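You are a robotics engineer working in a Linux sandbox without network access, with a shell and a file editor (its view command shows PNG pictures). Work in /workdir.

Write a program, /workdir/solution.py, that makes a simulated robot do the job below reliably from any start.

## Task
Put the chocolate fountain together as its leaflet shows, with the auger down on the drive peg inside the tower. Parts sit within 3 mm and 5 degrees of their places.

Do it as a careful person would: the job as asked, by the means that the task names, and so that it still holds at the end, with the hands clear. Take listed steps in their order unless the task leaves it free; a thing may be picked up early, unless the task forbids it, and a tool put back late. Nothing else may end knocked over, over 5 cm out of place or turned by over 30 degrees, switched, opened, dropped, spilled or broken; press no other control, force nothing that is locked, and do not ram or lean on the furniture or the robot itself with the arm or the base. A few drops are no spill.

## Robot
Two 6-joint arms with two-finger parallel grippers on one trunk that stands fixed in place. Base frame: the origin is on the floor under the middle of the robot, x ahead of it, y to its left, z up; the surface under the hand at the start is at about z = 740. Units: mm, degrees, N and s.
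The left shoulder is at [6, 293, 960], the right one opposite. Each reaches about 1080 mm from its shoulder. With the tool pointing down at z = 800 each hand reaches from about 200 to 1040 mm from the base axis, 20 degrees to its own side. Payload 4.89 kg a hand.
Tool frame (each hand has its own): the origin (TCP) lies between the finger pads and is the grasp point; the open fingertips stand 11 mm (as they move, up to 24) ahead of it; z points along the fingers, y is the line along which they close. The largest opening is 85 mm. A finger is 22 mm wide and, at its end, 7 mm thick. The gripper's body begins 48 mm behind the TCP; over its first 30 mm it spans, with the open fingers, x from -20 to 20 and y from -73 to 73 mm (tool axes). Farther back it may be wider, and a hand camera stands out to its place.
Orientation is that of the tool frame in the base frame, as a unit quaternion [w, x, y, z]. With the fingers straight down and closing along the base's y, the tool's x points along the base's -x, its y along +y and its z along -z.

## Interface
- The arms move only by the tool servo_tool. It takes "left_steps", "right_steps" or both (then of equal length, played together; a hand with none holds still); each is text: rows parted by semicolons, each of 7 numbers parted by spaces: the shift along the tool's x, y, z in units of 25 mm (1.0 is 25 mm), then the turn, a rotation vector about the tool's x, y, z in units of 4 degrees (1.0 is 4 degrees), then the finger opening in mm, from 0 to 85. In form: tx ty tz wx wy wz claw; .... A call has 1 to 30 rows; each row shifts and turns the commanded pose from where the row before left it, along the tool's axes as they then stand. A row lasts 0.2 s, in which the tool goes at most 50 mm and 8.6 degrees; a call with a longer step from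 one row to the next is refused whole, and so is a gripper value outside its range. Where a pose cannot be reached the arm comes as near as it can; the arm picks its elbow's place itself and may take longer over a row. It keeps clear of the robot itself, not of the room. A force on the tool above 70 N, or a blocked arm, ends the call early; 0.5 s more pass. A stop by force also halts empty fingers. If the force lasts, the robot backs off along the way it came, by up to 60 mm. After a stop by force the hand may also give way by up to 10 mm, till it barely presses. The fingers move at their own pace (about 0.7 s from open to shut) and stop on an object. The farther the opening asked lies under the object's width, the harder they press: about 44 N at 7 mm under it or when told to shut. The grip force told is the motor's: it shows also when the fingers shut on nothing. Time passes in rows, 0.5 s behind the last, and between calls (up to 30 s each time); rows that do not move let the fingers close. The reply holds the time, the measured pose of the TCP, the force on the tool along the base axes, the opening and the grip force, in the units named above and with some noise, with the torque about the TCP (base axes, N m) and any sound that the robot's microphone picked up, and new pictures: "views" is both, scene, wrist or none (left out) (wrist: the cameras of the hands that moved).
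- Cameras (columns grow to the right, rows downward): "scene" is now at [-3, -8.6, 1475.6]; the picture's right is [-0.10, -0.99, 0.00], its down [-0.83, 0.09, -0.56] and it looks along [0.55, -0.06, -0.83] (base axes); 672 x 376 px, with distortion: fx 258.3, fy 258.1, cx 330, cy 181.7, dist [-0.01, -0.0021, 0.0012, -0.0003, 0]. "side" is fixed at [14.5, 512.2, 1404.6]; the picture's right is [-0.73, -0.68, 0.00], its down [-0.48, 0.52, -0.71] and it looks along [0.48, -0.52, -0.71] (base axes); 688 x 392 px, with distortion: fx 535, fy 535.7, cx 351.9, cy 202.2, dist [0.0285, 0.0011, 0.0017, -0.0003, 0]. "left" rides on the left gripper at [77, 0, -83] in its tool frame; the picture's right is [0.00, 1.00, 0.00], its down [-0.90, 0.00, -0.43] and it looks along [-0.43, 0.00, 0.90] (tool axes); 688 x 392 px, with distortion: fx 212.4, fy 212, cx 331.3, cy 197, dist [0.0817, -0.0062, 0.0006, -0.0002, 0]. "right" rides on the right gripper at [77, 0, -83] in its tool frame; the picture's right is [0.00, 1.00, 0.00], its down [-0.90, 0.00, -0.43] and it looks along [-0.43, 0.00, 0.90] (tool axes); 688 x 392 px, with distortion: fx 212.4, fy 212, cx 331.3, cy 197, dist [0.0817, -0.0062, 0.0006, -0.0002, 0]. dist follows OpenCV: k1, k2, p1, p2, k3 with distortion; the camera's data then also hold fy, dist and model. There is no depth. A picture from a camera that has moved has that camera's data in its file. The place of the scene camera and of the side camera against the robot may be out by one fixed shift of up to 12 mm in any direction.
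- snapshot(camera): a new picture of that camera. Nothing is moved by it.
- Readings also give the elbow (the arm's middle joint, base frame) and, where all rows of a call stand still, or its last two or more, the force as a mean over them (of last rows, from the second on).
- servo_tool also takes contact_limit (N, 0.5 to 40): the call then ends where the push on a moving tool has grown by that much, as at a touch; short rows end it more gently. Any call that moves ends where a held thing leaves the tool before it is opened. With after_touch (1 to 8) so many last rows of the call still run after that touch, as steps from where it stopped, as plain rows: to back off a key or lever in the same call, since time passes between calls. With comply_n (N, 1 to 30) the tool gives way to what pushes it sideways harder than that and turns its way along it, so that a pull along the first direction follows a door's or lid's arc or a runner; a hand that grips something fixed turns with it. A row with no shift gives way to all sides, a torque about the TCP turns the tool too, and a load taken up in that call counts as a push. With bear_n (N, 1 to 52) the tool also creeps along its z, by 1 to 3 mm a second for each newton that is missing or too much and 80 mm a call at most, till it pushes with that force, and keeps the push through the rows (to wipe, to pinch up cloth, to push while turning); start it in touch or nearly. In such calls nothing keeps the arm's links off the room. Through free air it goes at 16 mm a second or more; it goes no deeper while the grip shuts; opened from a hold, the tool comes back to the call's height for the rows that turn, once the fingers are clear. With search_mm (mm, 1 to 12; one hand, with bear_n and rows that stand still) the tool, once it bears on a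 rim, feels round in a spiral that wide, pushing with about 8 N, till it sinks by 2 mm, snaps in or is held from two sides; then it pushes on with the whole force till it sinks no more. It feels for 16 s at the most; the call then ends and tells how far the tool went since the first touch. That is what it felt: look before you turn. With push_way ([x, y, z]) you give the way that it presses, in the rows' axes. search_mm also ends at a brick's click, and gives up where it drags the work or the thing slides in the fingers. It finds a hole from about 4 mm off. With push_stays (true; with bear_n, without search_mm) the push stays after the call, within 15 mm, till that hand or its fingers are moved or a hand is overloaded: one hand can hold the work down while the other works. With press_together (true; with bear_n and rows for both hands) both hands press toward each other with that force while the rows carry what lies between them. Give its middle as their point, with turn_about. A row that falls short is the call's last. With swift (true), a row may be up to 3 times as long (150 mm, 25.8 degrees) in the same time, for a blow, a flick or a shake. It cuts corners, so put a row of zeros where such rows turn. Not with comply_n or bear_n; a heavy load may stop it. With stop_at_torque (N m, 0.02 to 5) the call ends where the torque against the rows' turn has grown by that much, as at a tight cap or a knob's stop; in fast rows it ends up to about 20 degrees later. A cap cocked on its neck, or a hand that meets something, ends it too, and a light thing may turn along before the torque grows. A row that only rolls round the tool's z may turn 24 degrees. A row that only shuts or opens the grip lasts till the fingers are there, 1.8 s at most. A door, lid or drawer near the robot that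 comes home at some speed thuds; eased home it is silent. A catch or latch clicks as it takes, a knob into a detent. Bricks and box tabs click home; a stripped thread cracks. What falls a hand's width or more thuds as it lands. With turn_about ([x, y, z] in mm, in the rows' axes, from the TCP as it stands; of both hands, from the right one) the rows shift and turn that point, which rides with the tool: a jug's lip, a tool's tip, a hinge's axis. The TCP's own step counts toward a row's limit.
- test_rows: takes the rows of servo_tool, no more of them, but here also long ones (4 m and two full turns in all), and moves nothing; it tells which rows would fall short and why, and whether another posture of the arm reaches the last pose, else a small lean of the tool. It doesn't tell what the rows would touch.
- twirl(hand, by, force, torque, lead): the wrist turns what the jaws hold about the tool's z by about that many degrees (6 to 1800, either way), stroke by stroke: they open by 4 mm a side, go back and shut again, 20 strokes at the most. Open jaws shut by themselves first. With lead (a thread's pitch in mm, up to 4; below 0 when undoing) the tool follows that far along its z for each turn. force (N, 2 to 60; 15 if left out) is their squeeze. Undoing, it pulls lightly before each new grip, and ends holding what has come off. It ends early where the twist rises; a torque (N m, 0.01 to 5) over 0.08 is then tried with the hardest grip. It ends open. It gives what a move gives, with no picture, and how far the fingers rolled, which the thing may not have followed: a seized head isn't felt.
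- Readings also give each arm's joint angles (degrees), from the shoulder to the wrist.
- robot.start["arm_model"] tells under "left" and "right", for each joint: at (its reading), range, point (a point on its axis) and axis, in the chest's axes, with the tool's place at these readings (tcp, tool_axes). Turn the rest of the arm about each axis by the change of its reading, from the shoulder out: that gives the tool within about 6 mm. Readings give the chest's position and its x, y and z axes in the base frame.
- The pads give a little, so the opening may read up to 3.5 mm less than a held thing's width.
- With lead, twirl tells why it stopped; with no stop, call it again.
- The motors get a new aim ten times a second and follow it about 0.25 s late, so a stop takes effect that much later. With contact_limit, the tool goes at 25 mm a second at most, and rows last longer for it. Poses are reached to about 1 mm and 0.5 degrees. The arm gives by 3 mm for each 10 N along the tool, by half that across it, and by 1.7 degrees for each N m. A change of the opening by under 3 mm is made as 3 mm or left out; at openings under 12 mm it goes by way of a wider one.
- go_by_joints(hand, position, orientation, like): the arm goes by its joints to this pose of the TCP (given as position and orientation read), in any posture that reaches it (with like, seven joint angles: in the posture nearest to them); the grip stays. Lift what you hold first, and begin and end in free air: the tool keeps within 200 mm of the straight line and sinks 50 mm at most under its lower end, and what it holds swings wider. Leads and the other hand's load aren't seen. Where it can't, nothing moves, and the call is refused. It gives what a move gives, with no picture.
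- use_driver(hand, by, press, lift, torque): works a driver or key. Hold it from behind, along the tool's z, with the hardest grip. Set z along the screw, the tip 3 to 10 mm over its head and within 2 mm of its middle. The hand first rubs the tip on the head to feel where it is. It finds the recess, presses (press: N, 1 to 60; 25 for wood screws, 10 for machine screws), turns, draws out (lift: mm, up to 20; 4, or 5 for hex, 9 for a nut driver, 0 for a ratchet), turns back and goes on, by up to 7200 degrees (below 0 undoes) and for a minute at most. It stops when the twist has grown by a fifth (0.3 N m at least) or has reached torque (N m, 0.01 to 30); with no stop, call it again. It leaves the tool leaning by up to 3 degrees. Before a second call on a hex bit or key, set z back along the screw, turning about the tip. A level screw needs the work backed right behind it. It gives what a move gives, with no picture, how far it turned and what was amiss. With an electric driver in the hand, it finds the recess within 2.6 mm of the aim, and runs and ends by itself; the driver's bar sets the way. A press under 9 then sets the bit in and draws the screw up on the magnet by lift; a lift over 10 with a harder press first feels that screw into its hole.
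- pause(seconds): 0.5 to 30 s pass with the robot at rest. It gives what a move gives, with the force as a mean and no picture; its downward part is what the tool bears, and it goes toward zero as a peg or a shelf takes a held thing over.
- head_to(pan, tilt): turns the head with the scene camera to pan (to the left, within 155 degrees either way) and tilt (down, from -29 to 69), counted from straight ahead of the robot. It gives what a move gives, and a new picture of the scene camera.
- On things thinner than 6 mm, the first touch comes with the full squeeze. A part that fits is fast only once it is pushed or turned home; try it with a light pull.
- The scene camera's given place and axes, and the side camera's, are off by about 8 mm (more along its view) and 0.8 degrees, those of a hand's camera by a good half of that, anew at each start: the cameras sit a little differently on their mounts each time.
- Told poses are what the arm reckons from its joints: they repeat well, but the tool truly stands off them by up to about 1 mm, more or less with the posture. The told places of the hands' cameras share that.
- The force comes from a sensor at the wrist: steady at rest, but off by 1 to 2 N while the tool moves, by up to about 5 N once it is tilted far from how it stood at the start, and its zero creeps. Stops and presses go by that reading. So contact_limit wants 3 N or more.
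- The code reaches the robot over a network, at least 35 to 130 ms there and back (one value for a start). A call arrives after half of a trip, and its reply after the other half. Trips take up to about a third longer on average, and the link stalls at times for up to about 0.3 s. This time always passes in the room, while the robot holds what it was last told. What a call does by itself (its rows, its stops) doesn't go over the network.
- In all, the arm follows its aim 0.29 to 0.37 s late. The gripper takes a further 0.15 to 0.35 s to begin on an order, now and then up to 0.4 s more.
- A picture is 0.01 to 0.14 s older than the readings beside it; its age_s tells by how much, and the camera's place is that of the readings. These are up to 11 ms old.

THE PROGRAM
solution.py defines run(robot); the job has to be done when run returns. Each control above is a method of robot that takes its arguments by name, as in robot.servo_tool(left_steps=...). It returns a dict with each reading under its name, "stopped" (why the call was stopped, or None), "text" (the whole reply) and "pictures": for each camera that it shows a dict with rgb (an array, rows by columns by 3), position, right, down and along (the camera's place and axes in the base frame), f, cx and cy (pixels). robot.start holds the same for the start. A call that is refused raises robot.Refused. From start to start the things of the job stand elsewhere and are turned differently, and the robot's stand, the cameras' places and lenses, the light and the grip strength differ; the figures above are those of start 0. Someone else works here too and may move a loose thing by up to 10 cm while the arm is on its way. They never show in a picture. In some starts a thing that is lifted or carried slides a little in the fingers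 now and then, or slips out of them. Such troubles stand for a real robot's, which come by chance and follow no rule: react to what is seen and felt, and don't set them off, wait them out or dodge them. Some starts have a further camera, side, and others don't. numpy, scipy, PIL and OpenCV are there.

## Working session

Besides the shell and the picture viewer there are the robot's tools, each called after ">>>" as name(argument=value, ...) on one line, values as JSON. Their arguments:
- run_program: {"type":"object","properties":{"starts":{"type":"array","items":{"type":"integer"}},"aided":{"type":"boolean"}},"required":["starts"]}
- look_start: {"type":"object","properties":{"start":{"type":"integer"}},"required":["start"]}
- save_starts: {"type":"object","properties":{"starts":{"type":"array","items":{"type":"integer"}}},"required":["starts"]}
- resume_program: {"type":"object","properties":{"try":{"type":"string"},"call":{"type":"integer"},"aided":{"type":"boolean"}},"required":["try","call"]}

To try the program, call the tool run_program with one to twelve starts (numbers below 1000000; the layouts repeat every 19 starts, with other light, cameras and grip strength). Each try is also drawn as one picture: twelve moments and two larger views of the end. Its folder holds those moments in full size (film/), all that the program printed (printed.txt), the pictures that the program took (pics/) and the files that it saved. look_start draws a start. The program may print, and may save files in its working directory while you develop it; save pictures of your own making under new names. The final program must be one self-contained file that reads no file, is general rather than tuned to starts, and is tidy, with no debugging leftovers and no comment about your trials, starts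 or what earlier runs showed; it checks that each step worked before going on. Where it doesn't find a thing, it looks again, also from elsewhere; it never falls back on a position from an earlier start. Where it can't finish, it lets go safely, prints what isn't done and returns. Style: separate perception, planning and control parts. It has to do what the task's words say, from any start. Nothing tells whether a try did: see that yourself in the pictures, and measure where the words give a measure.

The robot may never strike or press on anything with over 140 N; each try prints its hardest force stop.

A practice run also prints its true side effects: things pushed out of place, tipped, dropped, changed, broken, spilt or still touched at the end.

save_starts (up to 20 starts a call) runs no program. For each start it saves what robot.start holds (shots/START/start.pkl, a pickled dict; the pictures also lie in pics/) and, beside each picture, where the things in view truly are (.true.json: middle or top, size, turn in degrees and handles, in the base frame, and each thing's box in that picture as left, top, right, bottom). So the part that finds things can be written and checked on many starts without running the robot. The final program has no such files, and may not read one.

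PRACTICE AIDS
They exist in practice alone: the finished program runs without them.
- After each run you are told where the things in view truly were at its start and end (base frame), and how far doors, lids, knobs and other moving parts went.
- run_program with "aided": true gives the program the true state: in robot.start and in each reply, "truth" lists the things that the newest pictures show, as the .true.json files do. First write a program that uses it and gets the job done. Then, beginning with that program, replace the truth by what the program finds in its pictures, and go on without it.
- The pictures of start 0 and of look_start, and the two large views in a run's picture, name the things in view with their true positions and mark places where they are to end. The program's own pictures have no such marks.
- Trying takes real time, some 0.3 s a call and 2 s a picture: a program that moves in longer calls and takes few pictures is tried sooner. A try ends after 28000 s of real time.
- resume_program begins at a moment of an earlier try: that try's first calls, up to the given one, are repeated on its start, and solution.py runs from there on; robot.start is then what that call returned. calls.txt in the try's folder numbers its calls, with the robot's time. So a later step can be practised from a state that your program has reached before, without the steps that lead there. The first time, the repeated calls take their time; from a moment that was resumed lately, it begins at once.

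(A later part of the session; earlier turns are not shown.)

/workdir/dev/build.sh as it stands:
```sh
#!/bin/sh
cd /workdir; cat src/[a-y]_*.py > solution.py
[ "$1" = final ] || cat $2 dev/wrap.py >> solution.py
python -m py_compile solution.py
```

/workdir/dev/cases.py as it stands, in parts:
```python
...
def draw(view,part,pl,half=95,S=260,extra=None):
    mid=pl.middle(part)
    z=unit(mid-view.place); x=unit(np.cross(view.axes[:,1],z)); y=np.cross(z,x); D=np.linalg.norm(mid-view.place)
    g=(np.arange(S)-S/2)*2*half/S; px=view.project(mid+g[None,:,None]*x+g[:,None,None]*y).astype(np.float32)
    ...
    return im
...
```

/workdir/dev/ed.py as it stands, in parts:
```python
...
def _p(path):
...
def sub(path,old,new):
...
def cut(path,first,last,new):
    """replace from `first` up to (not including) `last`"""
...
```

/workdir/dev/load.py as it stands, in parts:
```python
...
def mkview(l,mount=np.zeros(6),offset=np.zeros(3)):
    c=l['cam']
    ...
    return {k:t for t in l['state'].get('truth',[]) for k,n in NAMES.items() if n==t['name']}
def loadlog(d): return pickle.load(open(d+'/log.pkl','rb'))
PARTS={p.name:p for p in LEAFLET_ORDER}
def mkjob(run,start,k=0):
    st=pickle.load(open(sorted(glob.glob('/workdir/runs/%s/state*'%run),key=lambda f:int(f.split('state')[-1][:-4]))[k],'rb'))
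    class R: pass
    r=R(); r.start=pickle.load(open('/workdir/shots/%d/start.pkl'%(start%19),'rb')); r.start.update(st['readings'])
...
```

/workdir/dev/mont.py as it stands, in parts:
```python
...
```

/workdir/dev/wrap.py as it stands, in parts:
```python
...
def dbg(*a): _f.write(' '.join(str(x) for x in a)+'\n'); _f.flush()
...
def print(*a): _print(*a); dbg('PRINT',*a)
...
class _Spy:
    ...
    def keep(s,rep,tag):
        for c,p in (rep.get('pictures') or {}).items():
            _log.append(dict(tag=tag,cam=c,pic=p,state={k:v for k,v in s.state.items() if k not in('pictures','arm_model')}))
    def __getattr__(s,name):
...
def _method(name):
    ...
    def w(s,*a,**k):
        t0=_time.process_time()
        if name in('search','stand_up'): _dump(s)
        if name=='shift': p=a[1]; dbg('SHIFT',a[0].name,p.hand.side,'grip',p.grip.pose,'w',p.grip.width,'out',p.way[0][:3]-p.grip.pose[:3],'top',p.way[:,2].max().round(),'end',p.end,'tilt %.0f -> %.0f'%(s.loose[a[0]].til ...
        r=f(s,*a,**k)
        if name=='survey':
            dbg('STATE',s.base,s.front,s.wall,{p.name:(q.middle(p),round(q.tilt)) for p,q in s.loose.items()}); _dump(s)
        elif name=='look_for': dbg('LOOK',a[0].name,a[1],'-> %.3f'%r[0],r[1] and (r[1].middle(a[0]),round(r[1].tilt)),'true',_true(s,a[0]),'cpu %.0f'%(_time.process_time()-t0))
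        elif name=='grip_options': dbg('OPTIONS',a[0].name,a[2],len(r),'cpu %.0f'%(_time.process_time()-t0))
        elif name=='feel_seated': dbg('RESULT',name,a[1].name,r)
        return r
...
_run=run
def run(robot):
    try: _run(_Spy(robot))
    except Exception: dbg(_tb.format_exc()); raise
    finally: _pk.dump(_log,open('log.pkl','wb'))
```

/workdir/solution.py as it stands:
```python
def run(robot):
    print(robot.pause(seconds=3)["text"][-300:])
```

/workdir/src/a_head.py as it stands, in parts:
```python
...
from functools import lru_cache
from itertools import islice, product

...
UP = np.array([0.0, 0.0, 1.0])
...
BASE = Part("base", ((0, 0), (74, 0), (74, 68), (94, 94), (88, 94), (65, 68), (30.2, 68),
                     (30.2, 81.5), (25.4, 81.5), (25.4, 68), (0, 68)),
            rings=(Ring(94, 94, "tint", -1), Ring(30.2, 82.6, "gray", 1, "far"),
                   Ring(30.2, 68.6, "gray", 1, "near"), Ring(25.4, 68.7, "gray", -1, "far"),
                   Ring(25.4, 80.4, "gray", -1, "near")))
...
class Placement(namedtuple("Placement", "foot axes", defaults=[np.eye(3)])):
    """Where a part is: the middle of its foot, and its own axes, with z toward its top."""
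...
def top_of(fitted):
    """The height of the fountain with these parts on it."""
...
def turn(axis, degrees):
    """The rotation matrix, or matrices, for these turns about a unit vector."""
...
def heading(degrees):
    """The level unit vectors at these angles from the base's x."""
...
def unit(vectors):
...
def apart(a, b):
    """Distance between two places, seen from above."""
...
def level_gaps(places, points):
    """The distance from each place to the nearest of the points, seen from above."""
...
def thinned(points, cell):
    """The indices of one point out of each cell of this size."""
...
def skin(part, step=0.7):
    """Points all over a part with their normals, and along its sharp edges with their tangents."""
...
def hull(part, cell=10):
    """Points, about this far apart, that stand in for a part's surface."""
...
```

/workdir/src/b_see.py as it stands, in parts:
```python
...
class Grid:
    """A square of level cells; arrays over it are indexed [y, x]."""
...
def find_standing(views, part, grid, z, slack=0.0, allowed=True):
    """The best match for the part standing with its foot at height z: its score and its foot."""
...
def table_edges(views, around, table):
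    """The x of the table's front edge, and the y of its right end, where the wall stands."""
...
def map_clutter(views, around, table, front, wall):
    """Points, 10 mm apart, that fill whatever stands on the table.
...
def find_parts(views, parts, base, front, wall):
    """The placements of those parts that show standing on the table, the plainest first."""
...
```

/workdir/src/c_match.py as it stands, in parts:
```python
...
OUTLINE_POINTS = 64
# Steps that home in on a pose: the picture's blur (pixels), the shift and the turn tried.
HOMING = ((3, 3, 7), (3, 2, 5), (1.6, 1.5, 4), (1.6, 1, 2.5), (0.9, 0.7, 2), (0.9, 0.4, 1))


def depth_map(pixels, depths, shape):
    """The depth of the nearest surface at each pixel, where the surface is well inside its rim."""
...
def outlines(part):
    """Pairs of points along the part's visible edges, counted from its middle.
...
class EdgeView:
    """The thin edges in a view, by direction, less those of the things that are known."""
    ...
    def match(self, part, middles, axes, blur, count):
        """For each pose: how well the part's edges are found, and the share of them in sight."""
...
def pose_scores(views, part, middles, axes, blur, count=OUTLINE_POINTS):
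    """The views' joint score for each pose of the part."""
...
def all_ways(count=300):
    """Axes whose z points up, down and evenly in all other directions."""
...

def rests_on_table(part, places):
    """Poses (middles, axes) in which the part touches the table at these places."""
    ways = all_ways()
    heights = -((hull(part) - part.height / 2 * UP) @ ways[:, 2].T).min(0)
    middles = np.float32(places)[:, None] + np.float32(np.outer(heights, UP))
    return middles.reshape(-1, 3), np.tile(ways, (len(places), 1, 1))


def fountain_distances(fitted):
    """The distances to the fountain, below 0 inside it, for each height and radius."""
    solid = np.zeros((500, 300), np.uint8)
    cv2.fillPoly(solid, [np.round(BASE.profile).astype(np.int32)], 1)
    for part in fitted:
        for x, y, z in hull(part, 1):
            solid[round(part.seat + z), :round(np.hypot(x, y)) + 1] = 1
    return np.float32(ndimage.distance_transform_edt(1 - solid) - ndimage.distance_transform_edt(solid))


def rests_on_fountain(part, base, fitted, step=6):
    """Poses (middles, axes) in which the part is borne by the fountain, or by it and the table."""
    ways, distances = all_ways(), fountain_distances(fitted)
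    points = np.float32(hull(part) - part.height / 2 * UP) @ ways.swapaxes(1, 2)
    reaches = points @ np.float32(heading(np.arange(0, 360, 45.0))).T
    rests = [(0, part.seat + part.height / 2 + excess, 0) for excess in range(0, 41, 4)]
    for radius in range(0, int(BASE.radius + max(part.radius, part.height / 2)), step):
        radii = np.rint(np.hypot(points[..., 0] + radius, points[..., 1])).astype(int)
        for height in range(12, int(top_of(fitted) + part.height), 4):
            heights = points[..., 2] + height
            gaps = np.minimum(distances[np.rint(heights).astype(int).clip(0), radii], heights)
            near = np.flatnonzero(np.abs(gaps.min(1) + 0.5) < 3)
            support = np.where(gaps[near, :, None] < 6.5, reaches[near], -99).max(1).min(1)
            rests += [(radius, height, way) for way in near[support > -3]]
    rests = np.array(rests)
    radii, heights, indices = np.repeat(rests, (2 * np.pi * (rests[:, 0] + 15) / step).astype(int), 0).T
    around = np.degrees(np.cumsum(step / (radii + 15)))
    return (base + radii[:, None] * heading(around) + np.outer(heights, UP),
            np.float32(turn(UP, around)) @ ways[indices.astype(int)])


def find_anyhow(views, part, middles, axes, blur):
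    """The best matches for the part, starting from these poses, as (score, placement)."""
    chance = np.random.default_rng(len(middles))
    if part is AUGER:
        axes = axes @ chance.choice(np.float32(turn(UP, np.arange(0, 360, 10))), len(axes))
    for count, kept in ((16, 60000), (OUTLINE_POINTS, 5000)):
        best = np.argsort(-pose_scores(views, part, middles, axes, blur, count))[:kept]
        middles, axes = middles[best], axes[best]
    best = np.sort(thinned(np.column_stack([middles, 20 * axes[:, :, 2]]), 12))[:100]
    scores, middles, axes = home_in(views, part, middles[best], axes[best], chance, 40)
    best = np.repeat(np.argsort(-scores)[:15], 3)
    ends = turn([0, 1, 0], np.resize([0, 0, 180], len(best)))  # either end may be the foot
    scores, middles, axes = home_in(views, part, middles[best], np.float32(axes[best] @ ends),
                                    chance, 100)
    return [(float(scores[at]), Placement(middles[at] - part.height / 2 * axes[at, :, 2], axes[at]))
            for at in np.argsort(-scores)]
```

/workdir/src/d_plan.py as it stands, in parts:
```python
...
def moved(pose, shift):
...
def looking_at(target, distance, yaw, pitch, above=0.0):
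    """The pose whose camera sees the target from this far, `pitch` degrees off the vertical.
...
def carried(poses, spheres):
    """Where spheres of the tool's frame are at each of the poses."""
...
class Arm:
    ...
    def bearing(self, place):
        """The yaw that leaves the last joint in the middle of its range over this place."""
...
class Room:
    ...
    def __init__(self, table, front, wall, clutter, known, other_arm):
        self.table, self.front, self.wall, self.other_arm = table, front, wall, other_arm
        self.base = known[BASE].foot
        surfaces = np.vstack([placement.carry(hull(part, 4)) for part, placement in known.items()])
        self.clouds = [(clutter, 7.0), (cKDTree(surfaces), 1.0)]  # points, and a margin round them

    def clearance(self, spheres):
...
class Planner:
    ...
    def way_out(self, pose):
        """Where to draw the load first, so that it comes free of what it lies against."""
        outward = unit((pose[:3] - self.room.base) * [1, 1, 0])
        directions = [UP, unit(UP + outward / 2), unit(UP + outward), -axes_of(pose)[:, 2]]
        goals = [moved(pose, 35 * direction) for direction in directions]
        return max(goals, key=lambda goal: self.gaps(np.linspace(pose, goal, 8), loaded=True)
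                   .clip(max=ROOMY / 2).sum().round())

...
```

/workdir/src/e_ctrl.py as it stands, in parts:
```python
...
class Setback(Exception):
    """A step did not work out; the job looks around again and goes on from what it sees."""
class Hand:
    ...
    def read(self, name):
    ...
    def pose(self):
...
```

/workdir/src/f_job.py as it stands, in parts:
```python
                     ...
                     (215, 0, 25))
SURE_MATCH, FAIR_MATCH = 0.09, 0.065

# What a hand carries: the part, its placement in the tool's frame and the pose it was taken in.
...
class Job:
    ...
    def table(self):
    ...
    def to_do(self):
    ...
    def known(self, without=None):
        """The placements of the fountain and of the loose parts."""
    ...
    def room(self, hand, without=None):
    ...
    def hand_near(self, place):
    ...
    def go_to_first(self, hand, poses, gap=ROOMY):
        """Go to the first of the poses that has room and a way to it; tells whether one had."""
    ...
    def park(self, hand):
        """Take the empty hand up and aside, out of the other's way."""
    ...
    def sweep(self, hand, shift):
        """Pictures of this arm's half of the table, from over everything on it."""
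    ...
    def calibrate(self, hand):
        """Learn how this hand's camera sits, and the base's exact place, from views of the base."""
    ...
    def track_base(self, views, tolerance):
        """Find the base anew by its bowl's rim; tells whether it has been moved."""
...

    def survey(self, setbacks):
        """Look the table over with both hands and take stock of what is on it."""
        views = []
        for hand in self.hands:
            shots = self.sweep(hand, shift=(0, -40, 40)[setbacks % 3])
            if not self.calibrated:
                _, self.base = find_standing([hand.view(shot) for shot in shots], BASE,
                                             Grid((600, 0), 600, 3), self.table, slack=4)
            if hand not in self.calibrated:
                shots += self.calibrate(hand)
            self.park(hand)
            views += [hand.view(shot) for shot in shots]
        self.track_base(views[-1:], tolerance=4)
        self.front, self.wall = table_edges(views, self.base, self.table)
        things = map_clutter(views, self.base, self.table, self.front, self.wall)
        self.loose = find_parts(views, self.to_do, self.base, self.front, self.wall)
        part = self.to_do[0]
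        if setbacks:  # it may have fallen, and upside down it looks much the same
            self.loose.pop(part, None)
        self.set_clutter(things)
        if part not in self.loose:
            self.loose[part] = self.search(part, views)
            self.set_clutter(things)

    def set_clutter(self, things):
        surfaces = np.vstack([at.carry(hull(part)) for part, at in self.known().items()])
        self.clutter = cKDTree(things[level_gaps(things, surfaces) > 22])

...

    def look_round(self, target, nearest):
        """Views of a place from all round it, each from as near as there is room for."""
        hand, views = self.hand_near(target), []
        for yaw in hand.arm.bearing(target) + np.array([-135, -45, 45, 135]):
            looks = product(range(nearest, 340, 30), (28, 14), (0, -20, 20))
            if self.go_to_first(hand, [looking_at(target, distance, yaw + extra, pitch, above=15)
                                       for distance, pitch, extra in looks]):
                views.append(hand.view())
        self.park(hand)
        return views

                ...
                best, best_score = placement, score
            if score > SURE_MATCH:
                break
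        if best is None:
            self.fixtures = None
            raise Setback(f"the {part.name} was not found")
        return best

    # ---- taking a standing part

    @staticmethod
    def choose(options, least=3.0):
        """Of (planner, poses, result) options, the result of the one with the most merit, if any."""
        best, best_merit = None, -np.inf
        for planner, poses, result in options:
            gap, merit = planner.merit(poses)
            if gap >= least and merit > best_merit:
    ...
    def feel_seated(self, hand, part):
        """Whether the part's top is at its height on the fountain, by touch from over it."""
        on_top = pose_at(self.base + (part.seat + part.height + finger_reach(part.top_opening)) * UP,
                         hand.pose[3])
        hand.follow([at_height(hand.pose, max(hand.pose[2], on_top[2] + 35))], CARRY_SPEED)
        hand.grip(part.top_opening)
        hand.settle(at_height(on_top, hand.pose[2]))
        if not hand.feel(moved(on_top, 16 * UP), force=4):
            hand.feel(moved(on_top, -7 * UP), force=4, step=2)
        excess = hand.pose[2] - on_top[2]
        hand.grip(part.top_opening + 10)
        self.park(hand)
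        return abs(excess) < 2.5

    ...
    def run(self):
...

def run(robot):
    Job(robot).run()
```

```bash
cd /workdir; cat > /tmp/t8.py <<'E'
exec(open('/workdir/dev/load.py').read())
import tracemalloc,resource
print('base rss',resource.getrusage(resource.RUSAGE_SELF).ru_maxrss//1024)
def peak(name,f):
    tracemalloc.start(); t0=time.process_time(); r=f(); c,p=tracemalloc.get_traced_memory(); tracemalloc.stop(); print('  %-22s keep %4d peak %4d MB  %.1f s'%(name,c>>20,p>>20,time.process_time()-t0)); return r
j=mkjob('018_start9',9,1); log=loadlog('/workdir/runs/018_start9')
L=[l for l in log if 'look_round' in l['tag']][:4]; del log
V=peak('views',lambda:[mkview(l,*[(h.mount,h.offset) for h in j.hands if h.side==l['cam']][0]) for l in L])
E=peak('edgeviews',lambda:[EdgeView(v,j.known()) for v in V])
for k,part in enumerate(LEAFLET_ORDER):
    print(part.name,len(skin(part).points),len(hull(part)))
    peak('outlines',lambda:outlines(part))
    m,a=peak('rests',lambda:rests_on_fountain(part,j.base,LEAFLET_ORDER[:k])); print('  ',len(m))
    r=peak('find',lambda:find_anyhow(E,part,m,a,3))
E
export OMP_NUM_THREADS=1 OPENBLAS_NUM_THREADS=1; python /tmp/t8.py
```

```text
base rss 96
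  views                  keep   24 peak   37 MB  0.1 s
  edgeviews              keep   30 peak   80 MB  0.8 s
auger 20778 107
  outlines               keep    0 peak    3 MB  1.9 s
  rests                  keep   71 peak  197 MB  1.0 s
   1248978
  find                   keep   16 peak   88 MB  7.2 s
tower 69315 244
  outlines               keep    0 peak    8 MB  0.2 s
  rests                  keep   64 peak  180 MB  2.1 s
   1126769
  find                   keep   16 peak   51 MB  6.6 s
large tier 88125 336
  outlines               keep    0 peak    8 MB  0.2 s
  rests                  keep   42 peak  120 MB  2.6 s
   733828
  find                   keep   16 peak   51 MB  5.0 s
small tier 54786 236
  outlines               keep    0 peak    6 MB  0.1 s
  rests                  keep   36 peak  102 MB  2.7 s
   628490
  find                   keep   16 peak   51 MB  4.7 s
crown 20870 96
  outlines               keep    0 peak    3 MB  0.1 s
  rests                  keep   51 peak  143 MB  2.6 s
   899296
  find                   keep   16 peak   51 MB  5.6 s
```

```bash
cd /workdir; cat > /tmp/e.py <<'E'
exec(open('/workdir/dev/ed.py').read())
cut('M','def rests_on_table','def fountain_distances','''def rests_on_table(part, places):
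    """Batches of poses (middles, axes) in which the part touches the table at these places."""
    ways = all_ways()
    heights = -((hull(part) - part.height / 2 * UP) @ ways[:, 2].T).min(0)
    for batch in np.array_split(places, len(places) // 200 + 1):
        middles = batch[:, None] + np.outer(heights, UP)
        yield middles.reshape(-1, 3), np.tile(ways, (len(batch), 1, 1))


''')
cut('M','def rests_on_fountain','    best = np.sort(thinned(','''def rests_on_fountain(part, base, fitted, place, reach, step=6):
    """Batches of poses near the place in which the fountain, alone or with the table, bears it."""
    ways, distances = all_ways(), fountain_distances(fitted)
    points = np.float32(hull(part) - part.height / 2 * UP) @ ways.swapaxes(1, 2)
    reaches = points @ np.float32(heading(np.arange(0, 360, 45.0))).T
    for radius in range(0, int(BASE.radius + max(part.radius, part.height / 2)), step):
        radii = np.rint(np.hypot(points[..., 0] + radius, points[..., 1])).astype(int)
        rests = [(part.seat + part.height // 2 + rise, 0) for rise in range(0, 41, 4) if not radius]
        for height in range(12, int(top_of(fitted) + part.height), 4):
            heights = points[..., 2] + height
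            gaps = np.minimum(distances[np.rint(heights).astype(int).clip(0), radii], heights)
            near = np.flatnonzero(np.abs(gaps.min(1) + 0.5) < 3)
            support = np.where(gaps[near, :, None] < 6.5, reaches[near], -99).max(1).min(1)
            rests += [(height, way) for way in near[support > -3]]
        pace = np.degrees(step / (radius + 15))
        heights, indices = np.repeat(np.int32(rests).reshape(-1, 2), int(360 / pace), 0).T
        around = pace * np.arange(len(heights))
        middles = base + radius * heading(around) + np.outer(heights, UP)
        near = np.linalg.norm(middles - place, axis=1) < reach
        if near.any():
            yield middles[near], np.float32(turn(UP, around[near])) @ ways[indices[near]]


def sift(views, part, batches, blur, count, kept):
    """The best poses (middles, axes) out of all the batches, judged by `count` points each."""
    best = [np.zeros(0), np.zeros((0, 3)), np.zeros((0, 3, 3), np.float32)]
    for middles, axes in batches:
        batch = [pose_scores(views, part, middles, axes, blur, count), middles, axes]
        best = [np.concatenate(pair) for pair in zip(best, batch)]
        order = np.argsort(-best[0])[:kept]
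        best = [column[order] for column in best]
    return best[1:]


def find_anyhow(views, part, batches, blur):
    """The best matches for the part, starting from these batches of poses."""
    chance = np.random.default_rng(0)
    spins = np.float32(turn(UP, np.arange(0, 360, 10)))
    batches = ((middles, axes @ chance.choice(spins, len(axes))) for middles, axes in batches)
    batches = [sift(views, part, batches, blur, 16, 60000)]
    middles, axes = sift(views, part, batches, blur, OUTLINE_POINTS, 5000)
''')
cut('M','    return [(float(scores[at]), Placement',None,'''    feet = middles - part.height / 2 * axes[:, :, 2]
    return [Match(float(scores[at]), Placement(feet[at], axes[at])) for at in np.argsort(-scores)]
''')
sub('M','''(0.9, 0.4, 1))
''','''(0.9, 0.4, 1))

Match = namedtuple("Match", "score placement")
''')
sub('E',"SURE_MATCH, FAIR_MATCH = 0.09, 0.065\n","SURE_MATCH, FAIR_MATCH = 0.09, 0.055\nFIXTURE_DOUBT = 0.03  # taken off a match where something else stood before\n")
cut('E','    def survey(self','    def set_clutter','''    def survey(self, setbacks):
        """Look the table over with both hands and take stock of what is on it."""
        wide, close = [], []
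        for hand in self.hands:
            shots = self.sweep(hand, shift=(0, -40, 40)[setbacks % 3])
            if not self.calibrated:
                _, self.base = find_standing([hand.view(shot) for shot in shots], BASE,
                                             Grid((600, 0), 600, 3), self.table, slack=4)
            if hand not in self.calibrated:
                close += [hand.view(shot) for shot in self.calibrate(hand)]
            self.park(hand)
            wide += [hand.view(shot) for shot in shots]
        self.track_base((wide + close)[-1:], tolerance=4)
        self.front, self.wall = table_edges(wide + close, self.base, self.table)
        things = map_clutter(wide + close, self.base, self.table, self.front, self.wall)
        self.loose = find_parts(wide + close, self.to_do, self.base, self.front, self.wall)
        close.clear()
        part = self.to_do[0]
        if setbacks:  # it may have fallen, and upside down it looks much the same
            self.loose.pop(part, None)
        self.set_clutter(things)
        if part not in self.loose:
            self.loose[part] = self.search(part, wide)
            self.set_clutter(things)

''')
cut('E','    def look_round','    # ---- taking a standing','''    def look_round(self, target, nearest, yaws):
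        """Views of a place from all round it, each from as near as there is room for."""
        hand, views = self.hand_near(target), []
        for yaw in hand.arm.bearing(target) + np.array(yaws):
            looks = product(range(nearest, 340, 30), (28, 14), (0, -20, 20))
            if self.go_to_first(hand, [looking_at(target, distance, yaw + extra, pitch, above=15)
                                       for distance, pitch, extra in looks]):
                views.append(hand.view())
        self.park(hand)
        return views

    def look_for(self, part, place, yaws=(-135, -45, 45, 135)):
        """The best match for the part, in any pose, near this place."""
        all_over = apart(place, self.base) < 20  # all over the fountain
        views = [EdgeView(view, self.known(without=part))
                 for view in self.look_round(place, 250 if all_over else 170, yaws)]
        if len(views) < 2:
            return Match(0.0, Placement(place))
        rests = rests_on_fountain(part, self.base, self.fitted, place, np.inf if all_over else 55)
        if not all_over:
            rests = chain(rests, rests_on_table(part, Grid(place, 42, 5).places(self.table)))
        score, placement = find_anyhow(views, part, rests, blur=3)[0]
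        return Match(score - FIXTURE_DOUBT * self.among_fixtures(placement.middle(part)[None], 8)[0],
                     placement)

    def among_fixtures(self, places, margin):
        if self.fixtures is None:
            return np.zeros(len(places), bool)
        return level_gaps(places, self.fixtures) < margin

    def leads(self, part, views, places):
        """The fountain and the likeliest of these places on the table, the best lead first."""
        leads = [(SURE_MATCH, self.base + 80 * UP)]
        if len(places):
            views = [EdgeView(view, self.known()) for view in views]
            for score, placement in find_anyhow(views, part, rests_on_table(part, places), blur=2):
                if all(apart(placement.middle(part), place) > 45 for _, place in leads):
                    leads.append((score, placement.middle(part)))
        return [place for _, place in sorted(leads[:4], key=lambda lead: -lead[0])]

    def search(self, part, views):
        """Find the part however it lies, looking first where something is new on the table."""
        places = Grid(self.base, 560, 7).places(self.table)
        places = places[level_gaps(places, self.clutter.data) < 9]
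        old = self.among_fixtures(places, 15)
        for group in [places[~old]] + [places[old]] * bool(old.any()):
            best = Match(FAIR_MATCH, None)
            for place in self.leads(part, views, group):
                best = max(best, self.look_for(part, place), key=lambda match: match.score)
                if best.score > SURE_MATCH:
                    return best.placement
            if best.placement:  # a weak match counts once a look from other sides bears it out
                middle = best.placement.middle(part)
                score, placement = self.look_for(part, middle, yaws=(-160, -90, 0, 90))
                if score > FAIR_MATCH and np.linalg.norm(placement.middle(part) - middle) < 8:
                    return placement
        raise Setback(f"the {part.name} was not found")

''')
sub('A','import islice, product','import chain, islice, product')
sub('E','return abs(excess) < 2.5','return abs(excess) < 4')
sub('C','''        self.base = known[BASE].foot
''','''        self.base = known[BASE].foot
        self.top = max(at.foot[2] + part.height for part, at in known.items()
                       if apart(at.foot, self.base) < 1)
''')
sub('C','''        outward = unit((pose[:3] - self.room.base) * [1, 1, 0])
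''','''        load = carried(pose[None], self.load)[0]
        if apart(load.mean(0), self.room.base) < 15:  # it may be threaded on the fountain
            return moved(pose, max(self.room.top + 10 - load[:, 2].min(), 35) * UP)
        outward = unit((pose[:3] - self.room.base) * [1, 1, 0])
''')
sub('W',"        elif name=='look_for': dbg('LOOK',a[0].name,a[1],","        elif name=='look_for': dbg('LOOK',a[0].name,a[1],'again' if k else '',")
sub('W',"def run(robot):\n    try: _run(_Spy(robot))","def run(robot):\n    import resource\n    try: _run(_Spy(robot)); dbg('RSS',resource.getrusage(resource.RUSAGE_SELF).ru_maxrss//1024)")
# keep logged pictures on disk, not in memory
sub('W',"            _log.append(dict(tag=tag,cam=c,pic=p,state={k:v for k,v in s.state.items() if k not in('pictures','arm_model')}))","            e=dict(tag=tag,cam=c,state={k:v for k,v in s.state.items() if k not in('pictures','arm_model')}); _log.append(e); _pk.dump(dict(e,pic=p),_lf); _lf.flush()")
sub('W',"_log=[]\n","_log=[]; _lf=open('log.pkl','wb')\n")
sub('W',"    finally: _pk.dump(_log,open('log.pkl','wb'))\n","")
sub('dev/load.py',"def loadlog(d): return pickle.load(open(d+'/log.pkl','rb'))",'''def loadlog(d):
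    f=open(d+'/log.pkl','rb'); out=[]
    while f.peek(1):
        e=pickle.load(f); out+=e if isinstance(e,list) else [e]
    return out''')
E
python /tmp/e.py; sed -i 's/    m,a=peak.*//; s/    r=peak(.find.*/    r=peak("find",lambda:find_anyhow(E,part,rests_on_fountain(part,j.base,LEAFLET_ORDER[:k],j.base,np.inf),3)); print("   ",r[0].score,r[0].placement.middle(part),r[0].placement.tilt)/' /tmp/t8.py; export OMP_NUM_THREADS=1 OPENBLAS_NUM_THREADS=1; python /tmp/t8.py
```

```text
base rss 97
  views                  keep   24 peak   37 MB  0.1 s
  edgeviews              keep   30 peak   80 MB  0.9 s
auger 20778 107
  outlines               keep    0 peak    3 MB  2.0 s
  find                   keep   16 peak   89 MB  8.4 s
    0.08982473689528594 [573.12   0.11 878.54] 4.7910922846362025
tower 69315 244
  outlines               keep    0 peak    8 MB  0.2 s
  find                   keep   16 peak   75 MB  8.8 s
    0.07585380685893577 [605.13 -24.43 882.98] 16.982113063269143
large tier 88125 336
  outlines               keep    0 peak    8 MB  0.2 s
  find                   keep   16 peak   58 MB  7.8 s
    0.06018978308105862 [476.08  16.29 786.71] 109.14013938938906
small tier 54786 236
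  outlines               keep    0 peak    6 MB  0.1 s
  find                   keep   16 peak   57 MB  7.1 s
    0.05763771176000492 [474.81  79.41 770.89] 120.22457169300347
crown 20870 96
  outlines               keep    0 peak    3 MB  0.1 s
  find                   keep   16 peak   80 MB  7.8 s
    0.0823823120686915 [466.52  57.04 765.64] 59.07776321380017
```

```bash
cd /workdir; cat > /tmp/t9.py <<'E'
exec(open('/workdir/dev/cases.py').read())
j=mkjob('018_start9',9,1); log=loadlog('/workdir/runs/018_start9')
L=[l for l in log if 'look_round' in l['tag']][:4]
V=[mkview(l,*[(h.mount,h.offset) for h in j.hands if h.side==l['cam']][0]) for l in L]
E=[EdgeView(v,j.known()) for v in V]
r=find_anyhow(E,CROWN,rests_on_fountain(CROWN,j.base,LEAFLET_ORDER[:4],j.base,np.inf),3)[0]
print(r.score,j.among_fixtures(r.placement.middle(CROWN)[None],8),level_gaps(r.placement.middle(CROWN)[None],j.fixtures))
top=np.hstack([cv2.resize(l['pic']['rgb'][...,::-1].copy(),(520,296)) for l in L[:2]]); 
cv2.imwrite('/tmp/v.png',np.vstack([top,np.hstack([draw(v,CROWN,r.placement) for v in V])]))
E
python /tmp/t9.py
```

```text
0.0823823120686915 [False] [223.79]
```

View /tmp/v.png

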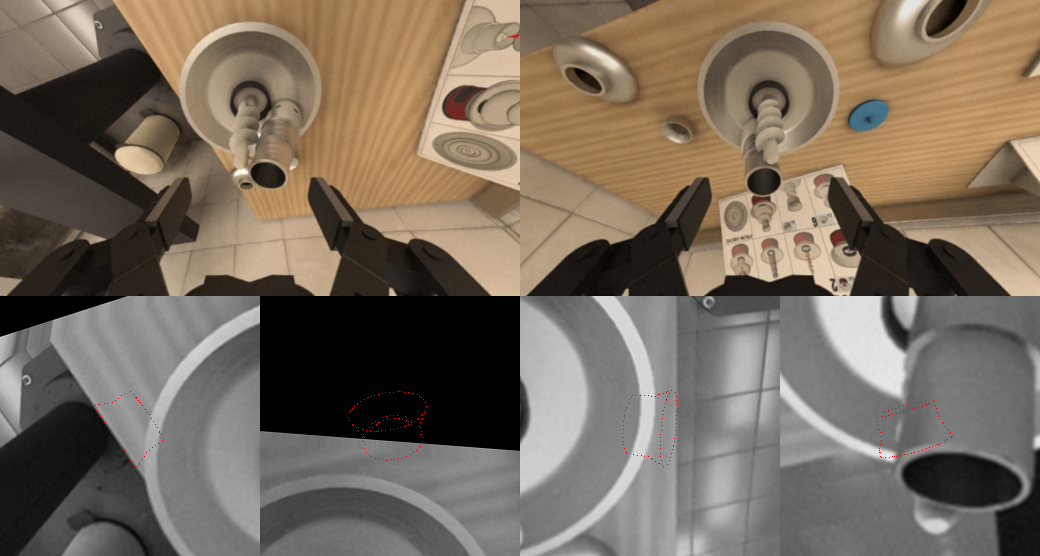

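```bash
cd /workdir; (echo "VICTIMS=['auger','tower']; DROPS=2"; cat dev/drop.py) > /tmp/x.py; dev/build.sh dev /tmp/x.py; cat > dev/rec.sh <<'E'
#!/bin/sh
for r in /workdir/runs/$1_*; do echo == $(basename $r); grep 'SHIFT\|LOOK\|PRINT\|DROP\|False\|RSS\|RECOV\|Error' $r/dbg.txt | sed 's/array//g; s/  */ /g; s/\.[0-9][0-9]\([] ]\)/\1/g; s/PRINT //; s/ cpu.*//; s/[()]//g; s/\[ /[/g' | cut -c1-150; done
E
chmod +x dev/rec.sh
```

```text
(no output)
```

>>> run_program(starts=[0,1,3,5,7,10,11,12,14,16], aided=true)

```text
start 0: the program ran to its end; ended at 1656 s after 722 calls; force stops 0; side effects: none; picture: runs/025_start0/film.png
truly, at the start (base frame, mm): chocolate fountain base middle [467.0, 13.0, 787.0], turned -88.0 degrees; white auger middle [480.0, 171.0, 807.0], turned 154.0 degrees; fountain tower middle [638.0, -244.0, 808.0], turned 98.0 degrees; large fountain tier middle [370.0, 243.0, 761.0], turned 88.0 degrees; small fountain tier middle [402.0, -202.0, 758.0], turned 148.0 degrees; fountain crown middle [636.0, -60.0, 754.0], turned 25.0 degrees; drying peg middle [555.0, 170.0, 754.0], turned -90.0 degrees; fountain leaflet middle [818.0, -68.0, 873.0], turned -82.0 degrees
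truly, at the end (base frame, mm): chocolate fountain base middle [468.0, 13.0, 787.0], turned -88.0 degrees; white auger middle [468.0, 12.0, 875.0], turned 152.0 degrees; fountain tower middle [568.0, -199.0, 808.0], turned 161.0 degrees; large fountain tier middle [370.0, 243.0, 761.0], turned 88.0 degrees; small fountain tier middle [402.0, -202.0, 758.0], turned 148.0 degrees; fountain crown middle [636.0, -60.0, 754.0], turned 25.0 degrees; piston rod middle [524.0, 481.0, 838.0], turned -90.0 degrees; glaze depositor middle [455.0, 660.0, 842.0], turned -90.0 degrees; coil spring middle [525.0, 421.0, 765.0], turned -90.0 degrees; brass thumb nut middle [434.0, 480.0, 756.0], turned 90.0 degrees; white parts board middle [480.0, 451.0, 765.0], turned -90.0 degrees; brass thumb nut middle [435.0, 420.0, 756.0], turned 90.0 degrees; depositor leaflet middle [813.0, 660.0, 873.0], turned -90.0 degrees
Setback: dropped on purpose.
Setback: the part slipped out of the fingers.
Setback: the tower was not found.
Setback: the tower was not found.
Setback: the tower was not found.
Setback: the tower was not found.
Setback: the tower was not found.
Not done, still to be fitted: tower, large tier, small tier, crown

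start 1: the program ran to its end; ended at 461 s after 224 calls; force stops 0; side effects: none; picture: runs/025_start1/film.png
truly, at the start (base frame, mm): chocolate fountain base middle [581.0, -56.0, 787.0], turned 4.0 degrees; white auger middle [759.0, 11.0, 807.0], turned 169.0 degrees; fountain tower middle [734.0, -96.0, 808.0], turned -96.0 degrees; large fountain tier middle [537.0, 231.0, 761.0], turned -146.0 degrees; small fountain tier middle [647.0, -359.0, 758.0], turned -174.0 degrees; fountain crown middle [520.0, -214.0, 754.0], turned -21.0 degrees; drying peg middle [705.0, 120.0, 754.0], turned -90.0 degrees; brass thumb nut middle [585.0, 370.0, 756.0], turned 90.0 degrees; piston rod middle [675.0, 430.0, 838.0], turned -90.0 degrees; coil spring middle [675.0, 370.0, 765.0], turned -90.0 degrees
truly, at the end (base frame, mm): chocolate fountain base middle [581.0, -56.0, 787.0], turned 4.0 degrees; white auger middle [784.0, -230.0, 807.0], turned 7.0 degrees; fountain tower middle [734.0, -96.0, 808.0], turned -96.0 degrees; large fountain tier middle [537.0, 231.0, 761.0], turned -146.0 degrees; small fountain tier middle [647.0, -359.0, 758.0], turned -174.0 degrees; fountain crown middle [520.0, -214.0, 754.0], turned -21.0 degrees; fountain leaflet middle [993.0, 43.0, 873.0], turned -93.0 degrees; drying peg middle [705.0, 120.0, 754.0], turned -90.0 degrees
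Setback: dropped on purpose.
Setback: dropped on purpose.
Setback: there is no room to take the auger.
Setback: the left arm cannot look over the table.
Setback: the left arm cannot look over the table.
Setback: the left arm cannot look over the table.
Setback: the left arm cannot look over the table.
Not done, still to be fitted: auger, tower, large tier, small tier, crown

start 3: the program ran to its end; ended at 788 s after 335 calls; force stops 0; side effects: ftn tower on the floor; picture: runs/025_start3/film.png
truly, at the start (base frame, mm): chocolate fountain base middle [625.0, 0.0, 787.0], turned -94.0 degrees; white auger middle [692.0, 279.0, 807.0], turned 168.0 degrees; fountain tower middle [479.0, 17.0, 808.0], turned -172.0 degrees; large fountain tier middle [523.0, 241.0, 761.0], turned -85.0 degrees; small fountain tier middle [624.0, -301.0, 758.0], turned -100.0 degrees; fountain crown middle [683.0, -161.0, 754.0], turned -63.0 degrees; drying peg middle [705.0, 170.0, 754.0], turned -90.0 degrees; brass thumb nut middle [585.0, 420.0, 756.0], turned 90.0 degrees; fountain leaflet middle [953.0, 97.0, 873.0], turned -98.0 degrees; piston rod middle [675.0, 480.0, 838.0], turned -90.0 degrees; coil spring middle [675.0, 420.0, 765.0], turned -90.0 degrees
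truly, at the end (base frame, mm): chocolate fountain base middle [625.0, 0.0, 787.0], turned -94.0 degrees; white auger middle [625.0, 0.0, 875.0], turned 154.0 degrees; fountain tower middle [1108.0, 56.0, 25.0], turned -178.0 degrees; large fountain tier middle [523.0, 241.0, 761.0], turned -85.0 degrees; small fountain tier middle [624.0, -301.0, 758.0], turned -100.0 degrees; fountain crown middle [683.0, -161.0, 754.0], turned -63.0 degrees; piston rod middle [675.0, 480.0, 838.0], turned -90.0 degrees; glaze depositor middle [605.0, 654.0, 842.0], turned -87.0 degrees; brass thumb nut middle [585.0, 480.0, 756.0], turned 90.0 degrees; brass thumb nut middle [585.0, 420.0, 756.0], turned 90.0 degrees; white parts board middle [630.0, 450.0, 765.0], turned -90.0 degrees; coil spring middle [675.0, 420.0, 765.0], turned -90.0 degrees; strainer disc middle [560.0, 850.0, 752.0], turned -90.0 degrees; blue bridge bar middle [675.0, 870.0, 744.0], turned -90.0 degrees; depositor leaflet middle [964.0, 660.0, 873.0], turned -90.0 degrees
Setback: dropped on purpose.
Setback: the tower was not found.
Setback: the tower was not found.
Setback: the left arm cannot look over the table.
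Setback: the left arm cannot look over the table.
Setback: the left arm cannot look over the table.
Setback: the left arm cannot look over the table.
Not done, still to be fitted: tower, large tier, small tier, crown

start 5: the program ran to its end; ended at 1214 s after 520 calls; force stops 0; side effects: ftn tower was dropped, not set down; picture: runs/025_start5/film.png
truly, at the start (base frame, mm): chocolate fountain base middle [583.0, -30.0, 787.0], turned -88.0 degrees; white auger middle [669.0, 207.0, 754.0], turned 51.0 degrees; fountain tower middle [691.0, -195.0, 808.0], turned -126.0 degrees; large fountain tier middle [550.0, 249.0, 761.0], turned -99.0 degrees; small fountain tier middle [512.0, -267.0, 758.0], turned -64.0 degrees; fountain crown middle [696.0, -343.0, 754.0], turned 128.0 degrees; drying peg middle [655.0, 120.0, 754.0], turned -90.0 degrees; brass thumb nut middle [535.0, 370.0, 756.0], turned 90.0 degrees; piston rod middle [625.0, 430.0, 838.0], turned -90.0 degrees; coil spring middle [625.0, 370.0, 765.0], turned -90.0 degrees; fountain leaflet middle [883.0, 67.0, 873.0], turned -81.0 degrees; white parts board middle [580.0, 400.0, 765.0], turned -90.0 degrees; brass thumb nut middle [535.0, 430.0, 756.0], turned 90.0 degrees
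truly, at the end (base frame, mm): chocolate fountain base middle [583.0, -30.0, 787.0], turned -88.0 degrees; white auger middle [582.0, -30.0, 875.0], turned -88.0 degrees; fountain tower middle [582.0, -31.0, 876.0], turned -151.0 degrees; large fountain tier middle [550.0, 249.0, 761.0], turned -99.0 degrees; small fountain tier middle [512.0, -267.0, 758.0], turned -64.0 degrees; fountain crown middle [696.0, -343.0, 754.0], turned 128.0 degrees; piston rod middle [625.0, 430.0, 838.0], turned -90.0 degrees; glaze depositor middle [555.0, 610.0, 842.0], turned -90.0 degrees; brass thumb nut middle [535.0, 430.0, 756.0], turned 90.0 degrees; brass thumb nut middle [535.0, 370.0, 756.0], turned 90.0 degrees; white parts board middle [580.0, 400.0, 765.0], turned -90.0 degrees; coil spring middle [625.0, 370.0, 765.0], turned -90.0 degrees; strainer disc middle [510.0, 800.0, 752.0], turned -90.0 degrees
Setback: dropped on purpose.
Setback: dropped on purpose.

start 7: the program ran to its end; ended at 621 s after 297 calls; force stops 0; side effects: ftn tower was dropped, not set down; picture: runs/025_start7/film.png
truly, at the start (base frame, mm): chocolate fountain base middle [492.0, 13.0, 787.0], turned -88.0 degrees; white auger middle [408.0, -125.0, 807.0], turned -17.0 degrees; fountain tower middle [612.0, -166.0, 808.0], turned -49.0 degrees; large fountain tier middle [409.0, 231.0, 761.0], turned -152.0 degrees; small fountain tier middle [413.0, -242.0, 758.0], turned -143.0 degrees; fountain crown middle [646.0, -65.0, 754.0], turned -33.0 degrees; drying peg middle [555.0, 170.0, 754.0], turned -90.0 degrees; fountain leaflet middle [829.0, -32.0, 873.0], turned -82.0 degrees; piston rod middle [525.0, 480.0, 838.0], turned -90.0 degrees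; coil spring middle [525.0, 420.0, 765.0], turned -90.0 degrees
truly, at the end (base frame, mm): chocolate fountain base middle [492.0, 13.0, 787.0], turned -88.0 degrees; white auger middle [492.0, 12.0, 875.0], turned -28.0 degrees; fountain tower middle [491.0, 13.0, 876.0], turned -77.0 degrees; large fountain tier middle [409.0, 231.0, 761.0], turned -152.0 degrees; small fountain tier middle [413.0, -242.0, 758.0], turned -143.0 degrees; fountain crown middle [646.0, -65.0, 754.0], turned -33.0 degrees; piston rod middle [525.0, 480.0, 838.0], turned -90.0 degrees; glaze depositor middle [455.0, 660.0, 842.0], turned -90.0 degrees; coil spring middle [525.0, 420.0, 765.0], turned -90.0 degrees; brass thumb nut middle [435.0, 480.0, 756.0], turned 90.0 degrees; white parts board middle [480.0, 450.0, 765.0], turned -90.0 degrees; brass thumb nut middle [435.0, 420.0, 756.0], turned 90.0 degrees; depositor leaflet middle [814.0, 660.0, 873.0], turned -90.0 degrees
Setback: dropped on purpose.
Setback: dropped on purpose.

start 10: the program ran to its end; ended at 609 s after 294 calls; force stops 0; side effects: none; picture: runs/025_start10/film.png
truly, at the start (base frame, mm): chocolate fountain base middle [494.0, 19.0, 787.0], turned -87.0 degrees; white auger middle [711.0, 198.0, 807.0], turned 0.0 degrees; fountain tower middle [684.0, 51.0, 808.0], turned -107.0 degrees; large fountain tier middle [456.0, 258.0, 761.0], turned -65.0 degrees; small fountain tier middle [486.0, -181.0, 758.0], turned 136.0 degrees; fountain crown middle [557.0, -332.0, 754.0], turned 57.0 degrees; drying peg middle [605.0, 170.0, 754.0], turned -90.0 degrees; piston rod middle [575.0, 480.0, 838.0], turned -90.0 degrees; coil spring middle [575.0, 420.0, 765.0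], turned -90.0 degrees; brass thumb nut middle [485.0, 420.0, 756.0], turned 90.0 degrees; white parts board middle [530.0, 450.0, 765.0], turned -90.0 degrees; brass thumb nut middle [485.0, 480.0, 756.0], turned 90.0 degrees
truly, at the end (base frame, mm): chocolate fountain base middle [494.0, 19.0, 787.0], turned -87.0 degrees; white auger middle [494.0, 19.0, 875.0], turned -24.0 degrees; fountain tower middle [684.0, 51.0, 808.0], turned -107.0 degrees; large fountain tier middle [456.0, 258.0, 761.0], turned -65.0 degrees; small fountain tier middle [486.0, -181.0, 758.0], turned 136.0 degrees; fountain crown middle [557.0, -332.0, 754.0], turned 57.0 degrees; piston rod middle [575.0, 480.0, 838.0], turned -90.0 degrees; glaze depositor middle [505.0, 660.0, 842.0], turned -90.0 degrees; brass thumb nut middle [485.0, 480.0, 756.0], turned 90.0 degrees; coil spring middle [575.0, 420.0, 765.0], turned -90.0 degrees; white parts board middle [530.0, 450.0, 765.0], turned -90.0 degrees; brass thumb nut middle [485.0, 420.0, 756.0], turned 90.0 degrees; depositor leaflet middle [864.0, 660.0, 873.0], turned -90.0 degrees
Setback: dropped on purpose.
Setback: dropped on purpose.

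start 11: the program ran to its end; ended at 550 s after 269 calls; force stops 0; side effects: none; picture: runs/025_start11/film.png
truly, at the start (base frame, mm): chocolate fountain base middle [557.0, 17.0, 787.0], turned -86.0 degrees; white auger middle [717.0, -182.0, 807.0], turned -3.0 degrees; fountain tower middle [767.0, -55.0, 808.0], turned 1.0 degrees; large fountain tier middle [505.0, 271.0, 761.0], turned 117.0 degrees; small fountain tier middle [593.0, -258.0, 758.0], turned 30.0 degrees; fountain crown middle [516.0, -142.0, 754.0], turned 92.0 degrees; drying peg middle [655.0, 170.0, 754.0], turned -90.0 degrees; brass thumb nut middle [535.0, 420.0, 756.0], turned 90.0 degrees; piston rod middle [625.0, 480.0, 838.0], turned -90.0 degrees; coil spring middle [625.0, 420.0, 765.0], turned -90.0 degrees; white parts board middle [580.0, 450.0, 765.0], turned -90.0 degrees; brass thumb nut middle [535.0, 480.0, 756.0], turned 90.0 degrees
truly, at the end (base frame, mm): chocolate fountain base middle [557.0, 17.0, 787.0], turned -86.0 degrees; white auger middle [557.0, 17.0, 875.0], turned -19.0 degrees; fountain tower middle [767.0, -55.0, 808.0], turned 1.0 degrees; large fountain tier middle [505.0, 271.0, 761.0], turned 117.0 degrees; small fountain tier middle [593.0, -258.0, 758.0], turned 30.0 degrees; fountain crown middle [516.0, -142.0, 754.0], turned 92.0 degrees; piston rod middle [625.0, 480.0, 838.0], turned -90.0 degrees; glaze depositor middle [555.0, 660.0, 842.0], turned -90.0 degrees; brass thumb nut middle [535.0, 480.0, 756.0], turned 90.0 degrees; brass thumb nut middle [535.0, 420.0, 756.0], turned 90.0 degrees; white parts board middle [580.0, 450.0, 765.0], turned -90.0 degrees; coil spring middle [625.0, 420.0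, 765.0], turned -90.0 degrees
Setback: dropped on purpose.
Setback: dropped on purpose.

start 12: the program ran to its end; ended at 392 s after 223 calls; force stops 0; side effects: none; picture: runs/025_start12/film.png
truly, at the start (base frame, mm): chocolate fountain base middle [505.0, -79.0, 787.0], turned -89.0 degrees; white auger middle [657.0, -176.0, 807.0], turned -19.0 degrees; fountain tower middle [590.0, -302.0, 808.0], turned 133.0 degrees; large fountain tier middle [454.0, 197.0, 761.0], turned -86.0 degrees; small fountain tier middle [433.0, -262.0, 758.0], turned -151.0 degrees; fountain crown middle [599.0, -421.0, 754.0], turned 123.0 degrees; drying peg middle [605.0, 70.0, 754.0], turned -90.0 degrees
truly, at the end (base frame, mm): chocolate fountain base middle [475.0, -7.0, 787.0], turned -88.0 degrees; white auger middle [475.0, -7.0, 875.0], turned 34.0 degrees; fountain tower middle [590.0, -302.0, 808.0], turned 133.0 degrees; large fountain tier middle [454.0, 197.0, 761.0], turned -86.0 degrees; small fountain tier middle [433.0, -262.0, 758.0], turned -151.0 degrees; fountain crown middle [599.0, -421.0, 754.0], turned 123.0 degrees; piston rod middle [575.0, 380.0, 838.0], turned -90.0 degrees; glaze depositor middle [505.0, 560.0, 842.0], turned -90.0 degrees; brass thumb nut middle [485.0, 380.0, 756.0], turned 90.0 degrees; coil spring middle [575.0, 320.0, 765.0], turned -90.0 degrees; white parts board middle [530.0, 350.0, 765.0], turned -90.0 degrees; brass thumb nut middle [485.0, 320.0, 756.0], turned 90.0 degrees; depositor leaflet middle [863.0, 560.0, 873.0], turned -90.0 degrees
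Setback: the part slipped out of the fingers.
Setback: dropped on purpose.

start 14: the program ran to its end; ended at 581 s after 297 calls; force stops 0; side effects: none; picture: runs/025_start14/film.png
truly, at the start (base frame, mm): chocolate fountain base middle [585.0, -40.0, 787.0], turned -90.0 degrees; white auger middle [732.0, 97.0, 807.0], turned 68.0 degrees; fountain tower middle [516.0, -221.0, 808.0], turned -2.0 degrees; large fountain tier middle [482.0, 185.0, 761.0], turned -115.0 degrees; small fountain tier middle [629.0, -348.0, 758.0], turned -176.0 degrees; fountain crown middle [663.0, -227.0, 754.0], turned 177.0 degrees; drying peg middle [655.0, 120.0, 754.0], turned -90.0 degrees; fountain leaflet middle [906.0, -13.0, 873.0], turned -89.0 degrees; coil spring middle [625.0, 370.0, 765.0], turned -90.0 degrees
truly, at the end (base frame, mm): chocolate fountain base middle [585.0, -40.0, 787.0], turned -90.0 degrees; white auger middle [585.0, -40.0, 875.0], turned -21.0 degrees; fountain tower middle [516.0, -221.0, 808.0], turned -2.0 degrees; large fountain tier middle [482.0, 185.0, 761.0], turned -115.0 degrees; small fountain tier middle [629.0, -348.0, 758.0], turned -176.0 degrees; fountain crown middle [663.0, -227.0, 754.0], turned 177.0 degrees; piston rod middle [627.0, 428.0, 838.0], turned -90.0 degrees; glaze depositor middle [555.0, 610.0, 842.0], turned -90.0 degrees; brass thumb nut middle [535.0, 430.0, 756.0], turned 90.0 degrees; brass thumb nut middle [535.0, 370.0, 756.0], turned 90.0 degrees; white parts board middle [580.0, 400.0, 765.0], turned -90.0 degrees; coil spring middle [625.0, 370.0, 765.0], turned -90.0 degrees
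Setback: dropped on purpose.
Setback: the fingers met something beside the auger.
Setback: dropped on purpose.

start 16: the program ran to its end; ended at 875 s after 414 calls; force stops 0; side effects: ftn tower was dropped, not set down; picture: runs/025_start16/film.png
truly, at the start (base frame, mm): chocolate fountain base middle [387.0, 17.0, 787.0], turned -92.0 degrees; white auger middle [523.0, 108.0, 807.0], turned 124.0 degrees; fountain tower middle [495.0, -315.0, 808.0], turned -58.0 degrees; large fountain tier middle [302.0, 242.0, 761.0], turned -46.0 degrees; small fountain tier middle [323.0, -176.0, 758.0], turned -33.0 degrees; fountain crown middle [400.0, -328.0, 754.0], turned -45.0 degrees; fountain leaflet middle [703.0, -14.0, 873.0], turned -79.0 degrees; drying peg middle [455.0, 170.0, 754.0], turned -90.0 degrees
truly, at the end (base frame, mm): chocolate fountain base middle [387.0, 17.0, 787.0], turned -92.0 degrees; white auger middle [387.0, 17.0, 875.0], turned 30.0 degrees; fountain tower middle [387.0, 17.0, 876.0], turned 169.0 degrees; large fountain tier middle [302.0, 242.0, 761.0], turned -46.0 degrees; small fountain tier middle [323.0, -176.0, 758.0], turned -33.0 degrees; fountain crown middle [400.0, -328.0, 754.0], turned -45.0 degrees; piston rod middle [425.0, 480.0, 838.0], turned -90.0 degrees; glaze depositor middle [355.0, 660.0, 842.0], turned -90.0 degrees; depositor leaflet middle [713.0, 660.0, 873.0], turned -90.0 degrees; coil spring middle [425.0, 420.0, 765.0], turned -90.0 degrees; white parts board middle [380.0, 450.0, 765.0], turned -90.0 degrees; brass thumb nut middle [335.0, 480.0, 756.0], turned 90.0 degrees; brass thumb nut middle [335.0, 420.0, 756.0], turned 90.0 degrees
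Setback: dropped on purpose.
Setback: dropped on purpose.
Setback: the fingers met something beside the tower.
```

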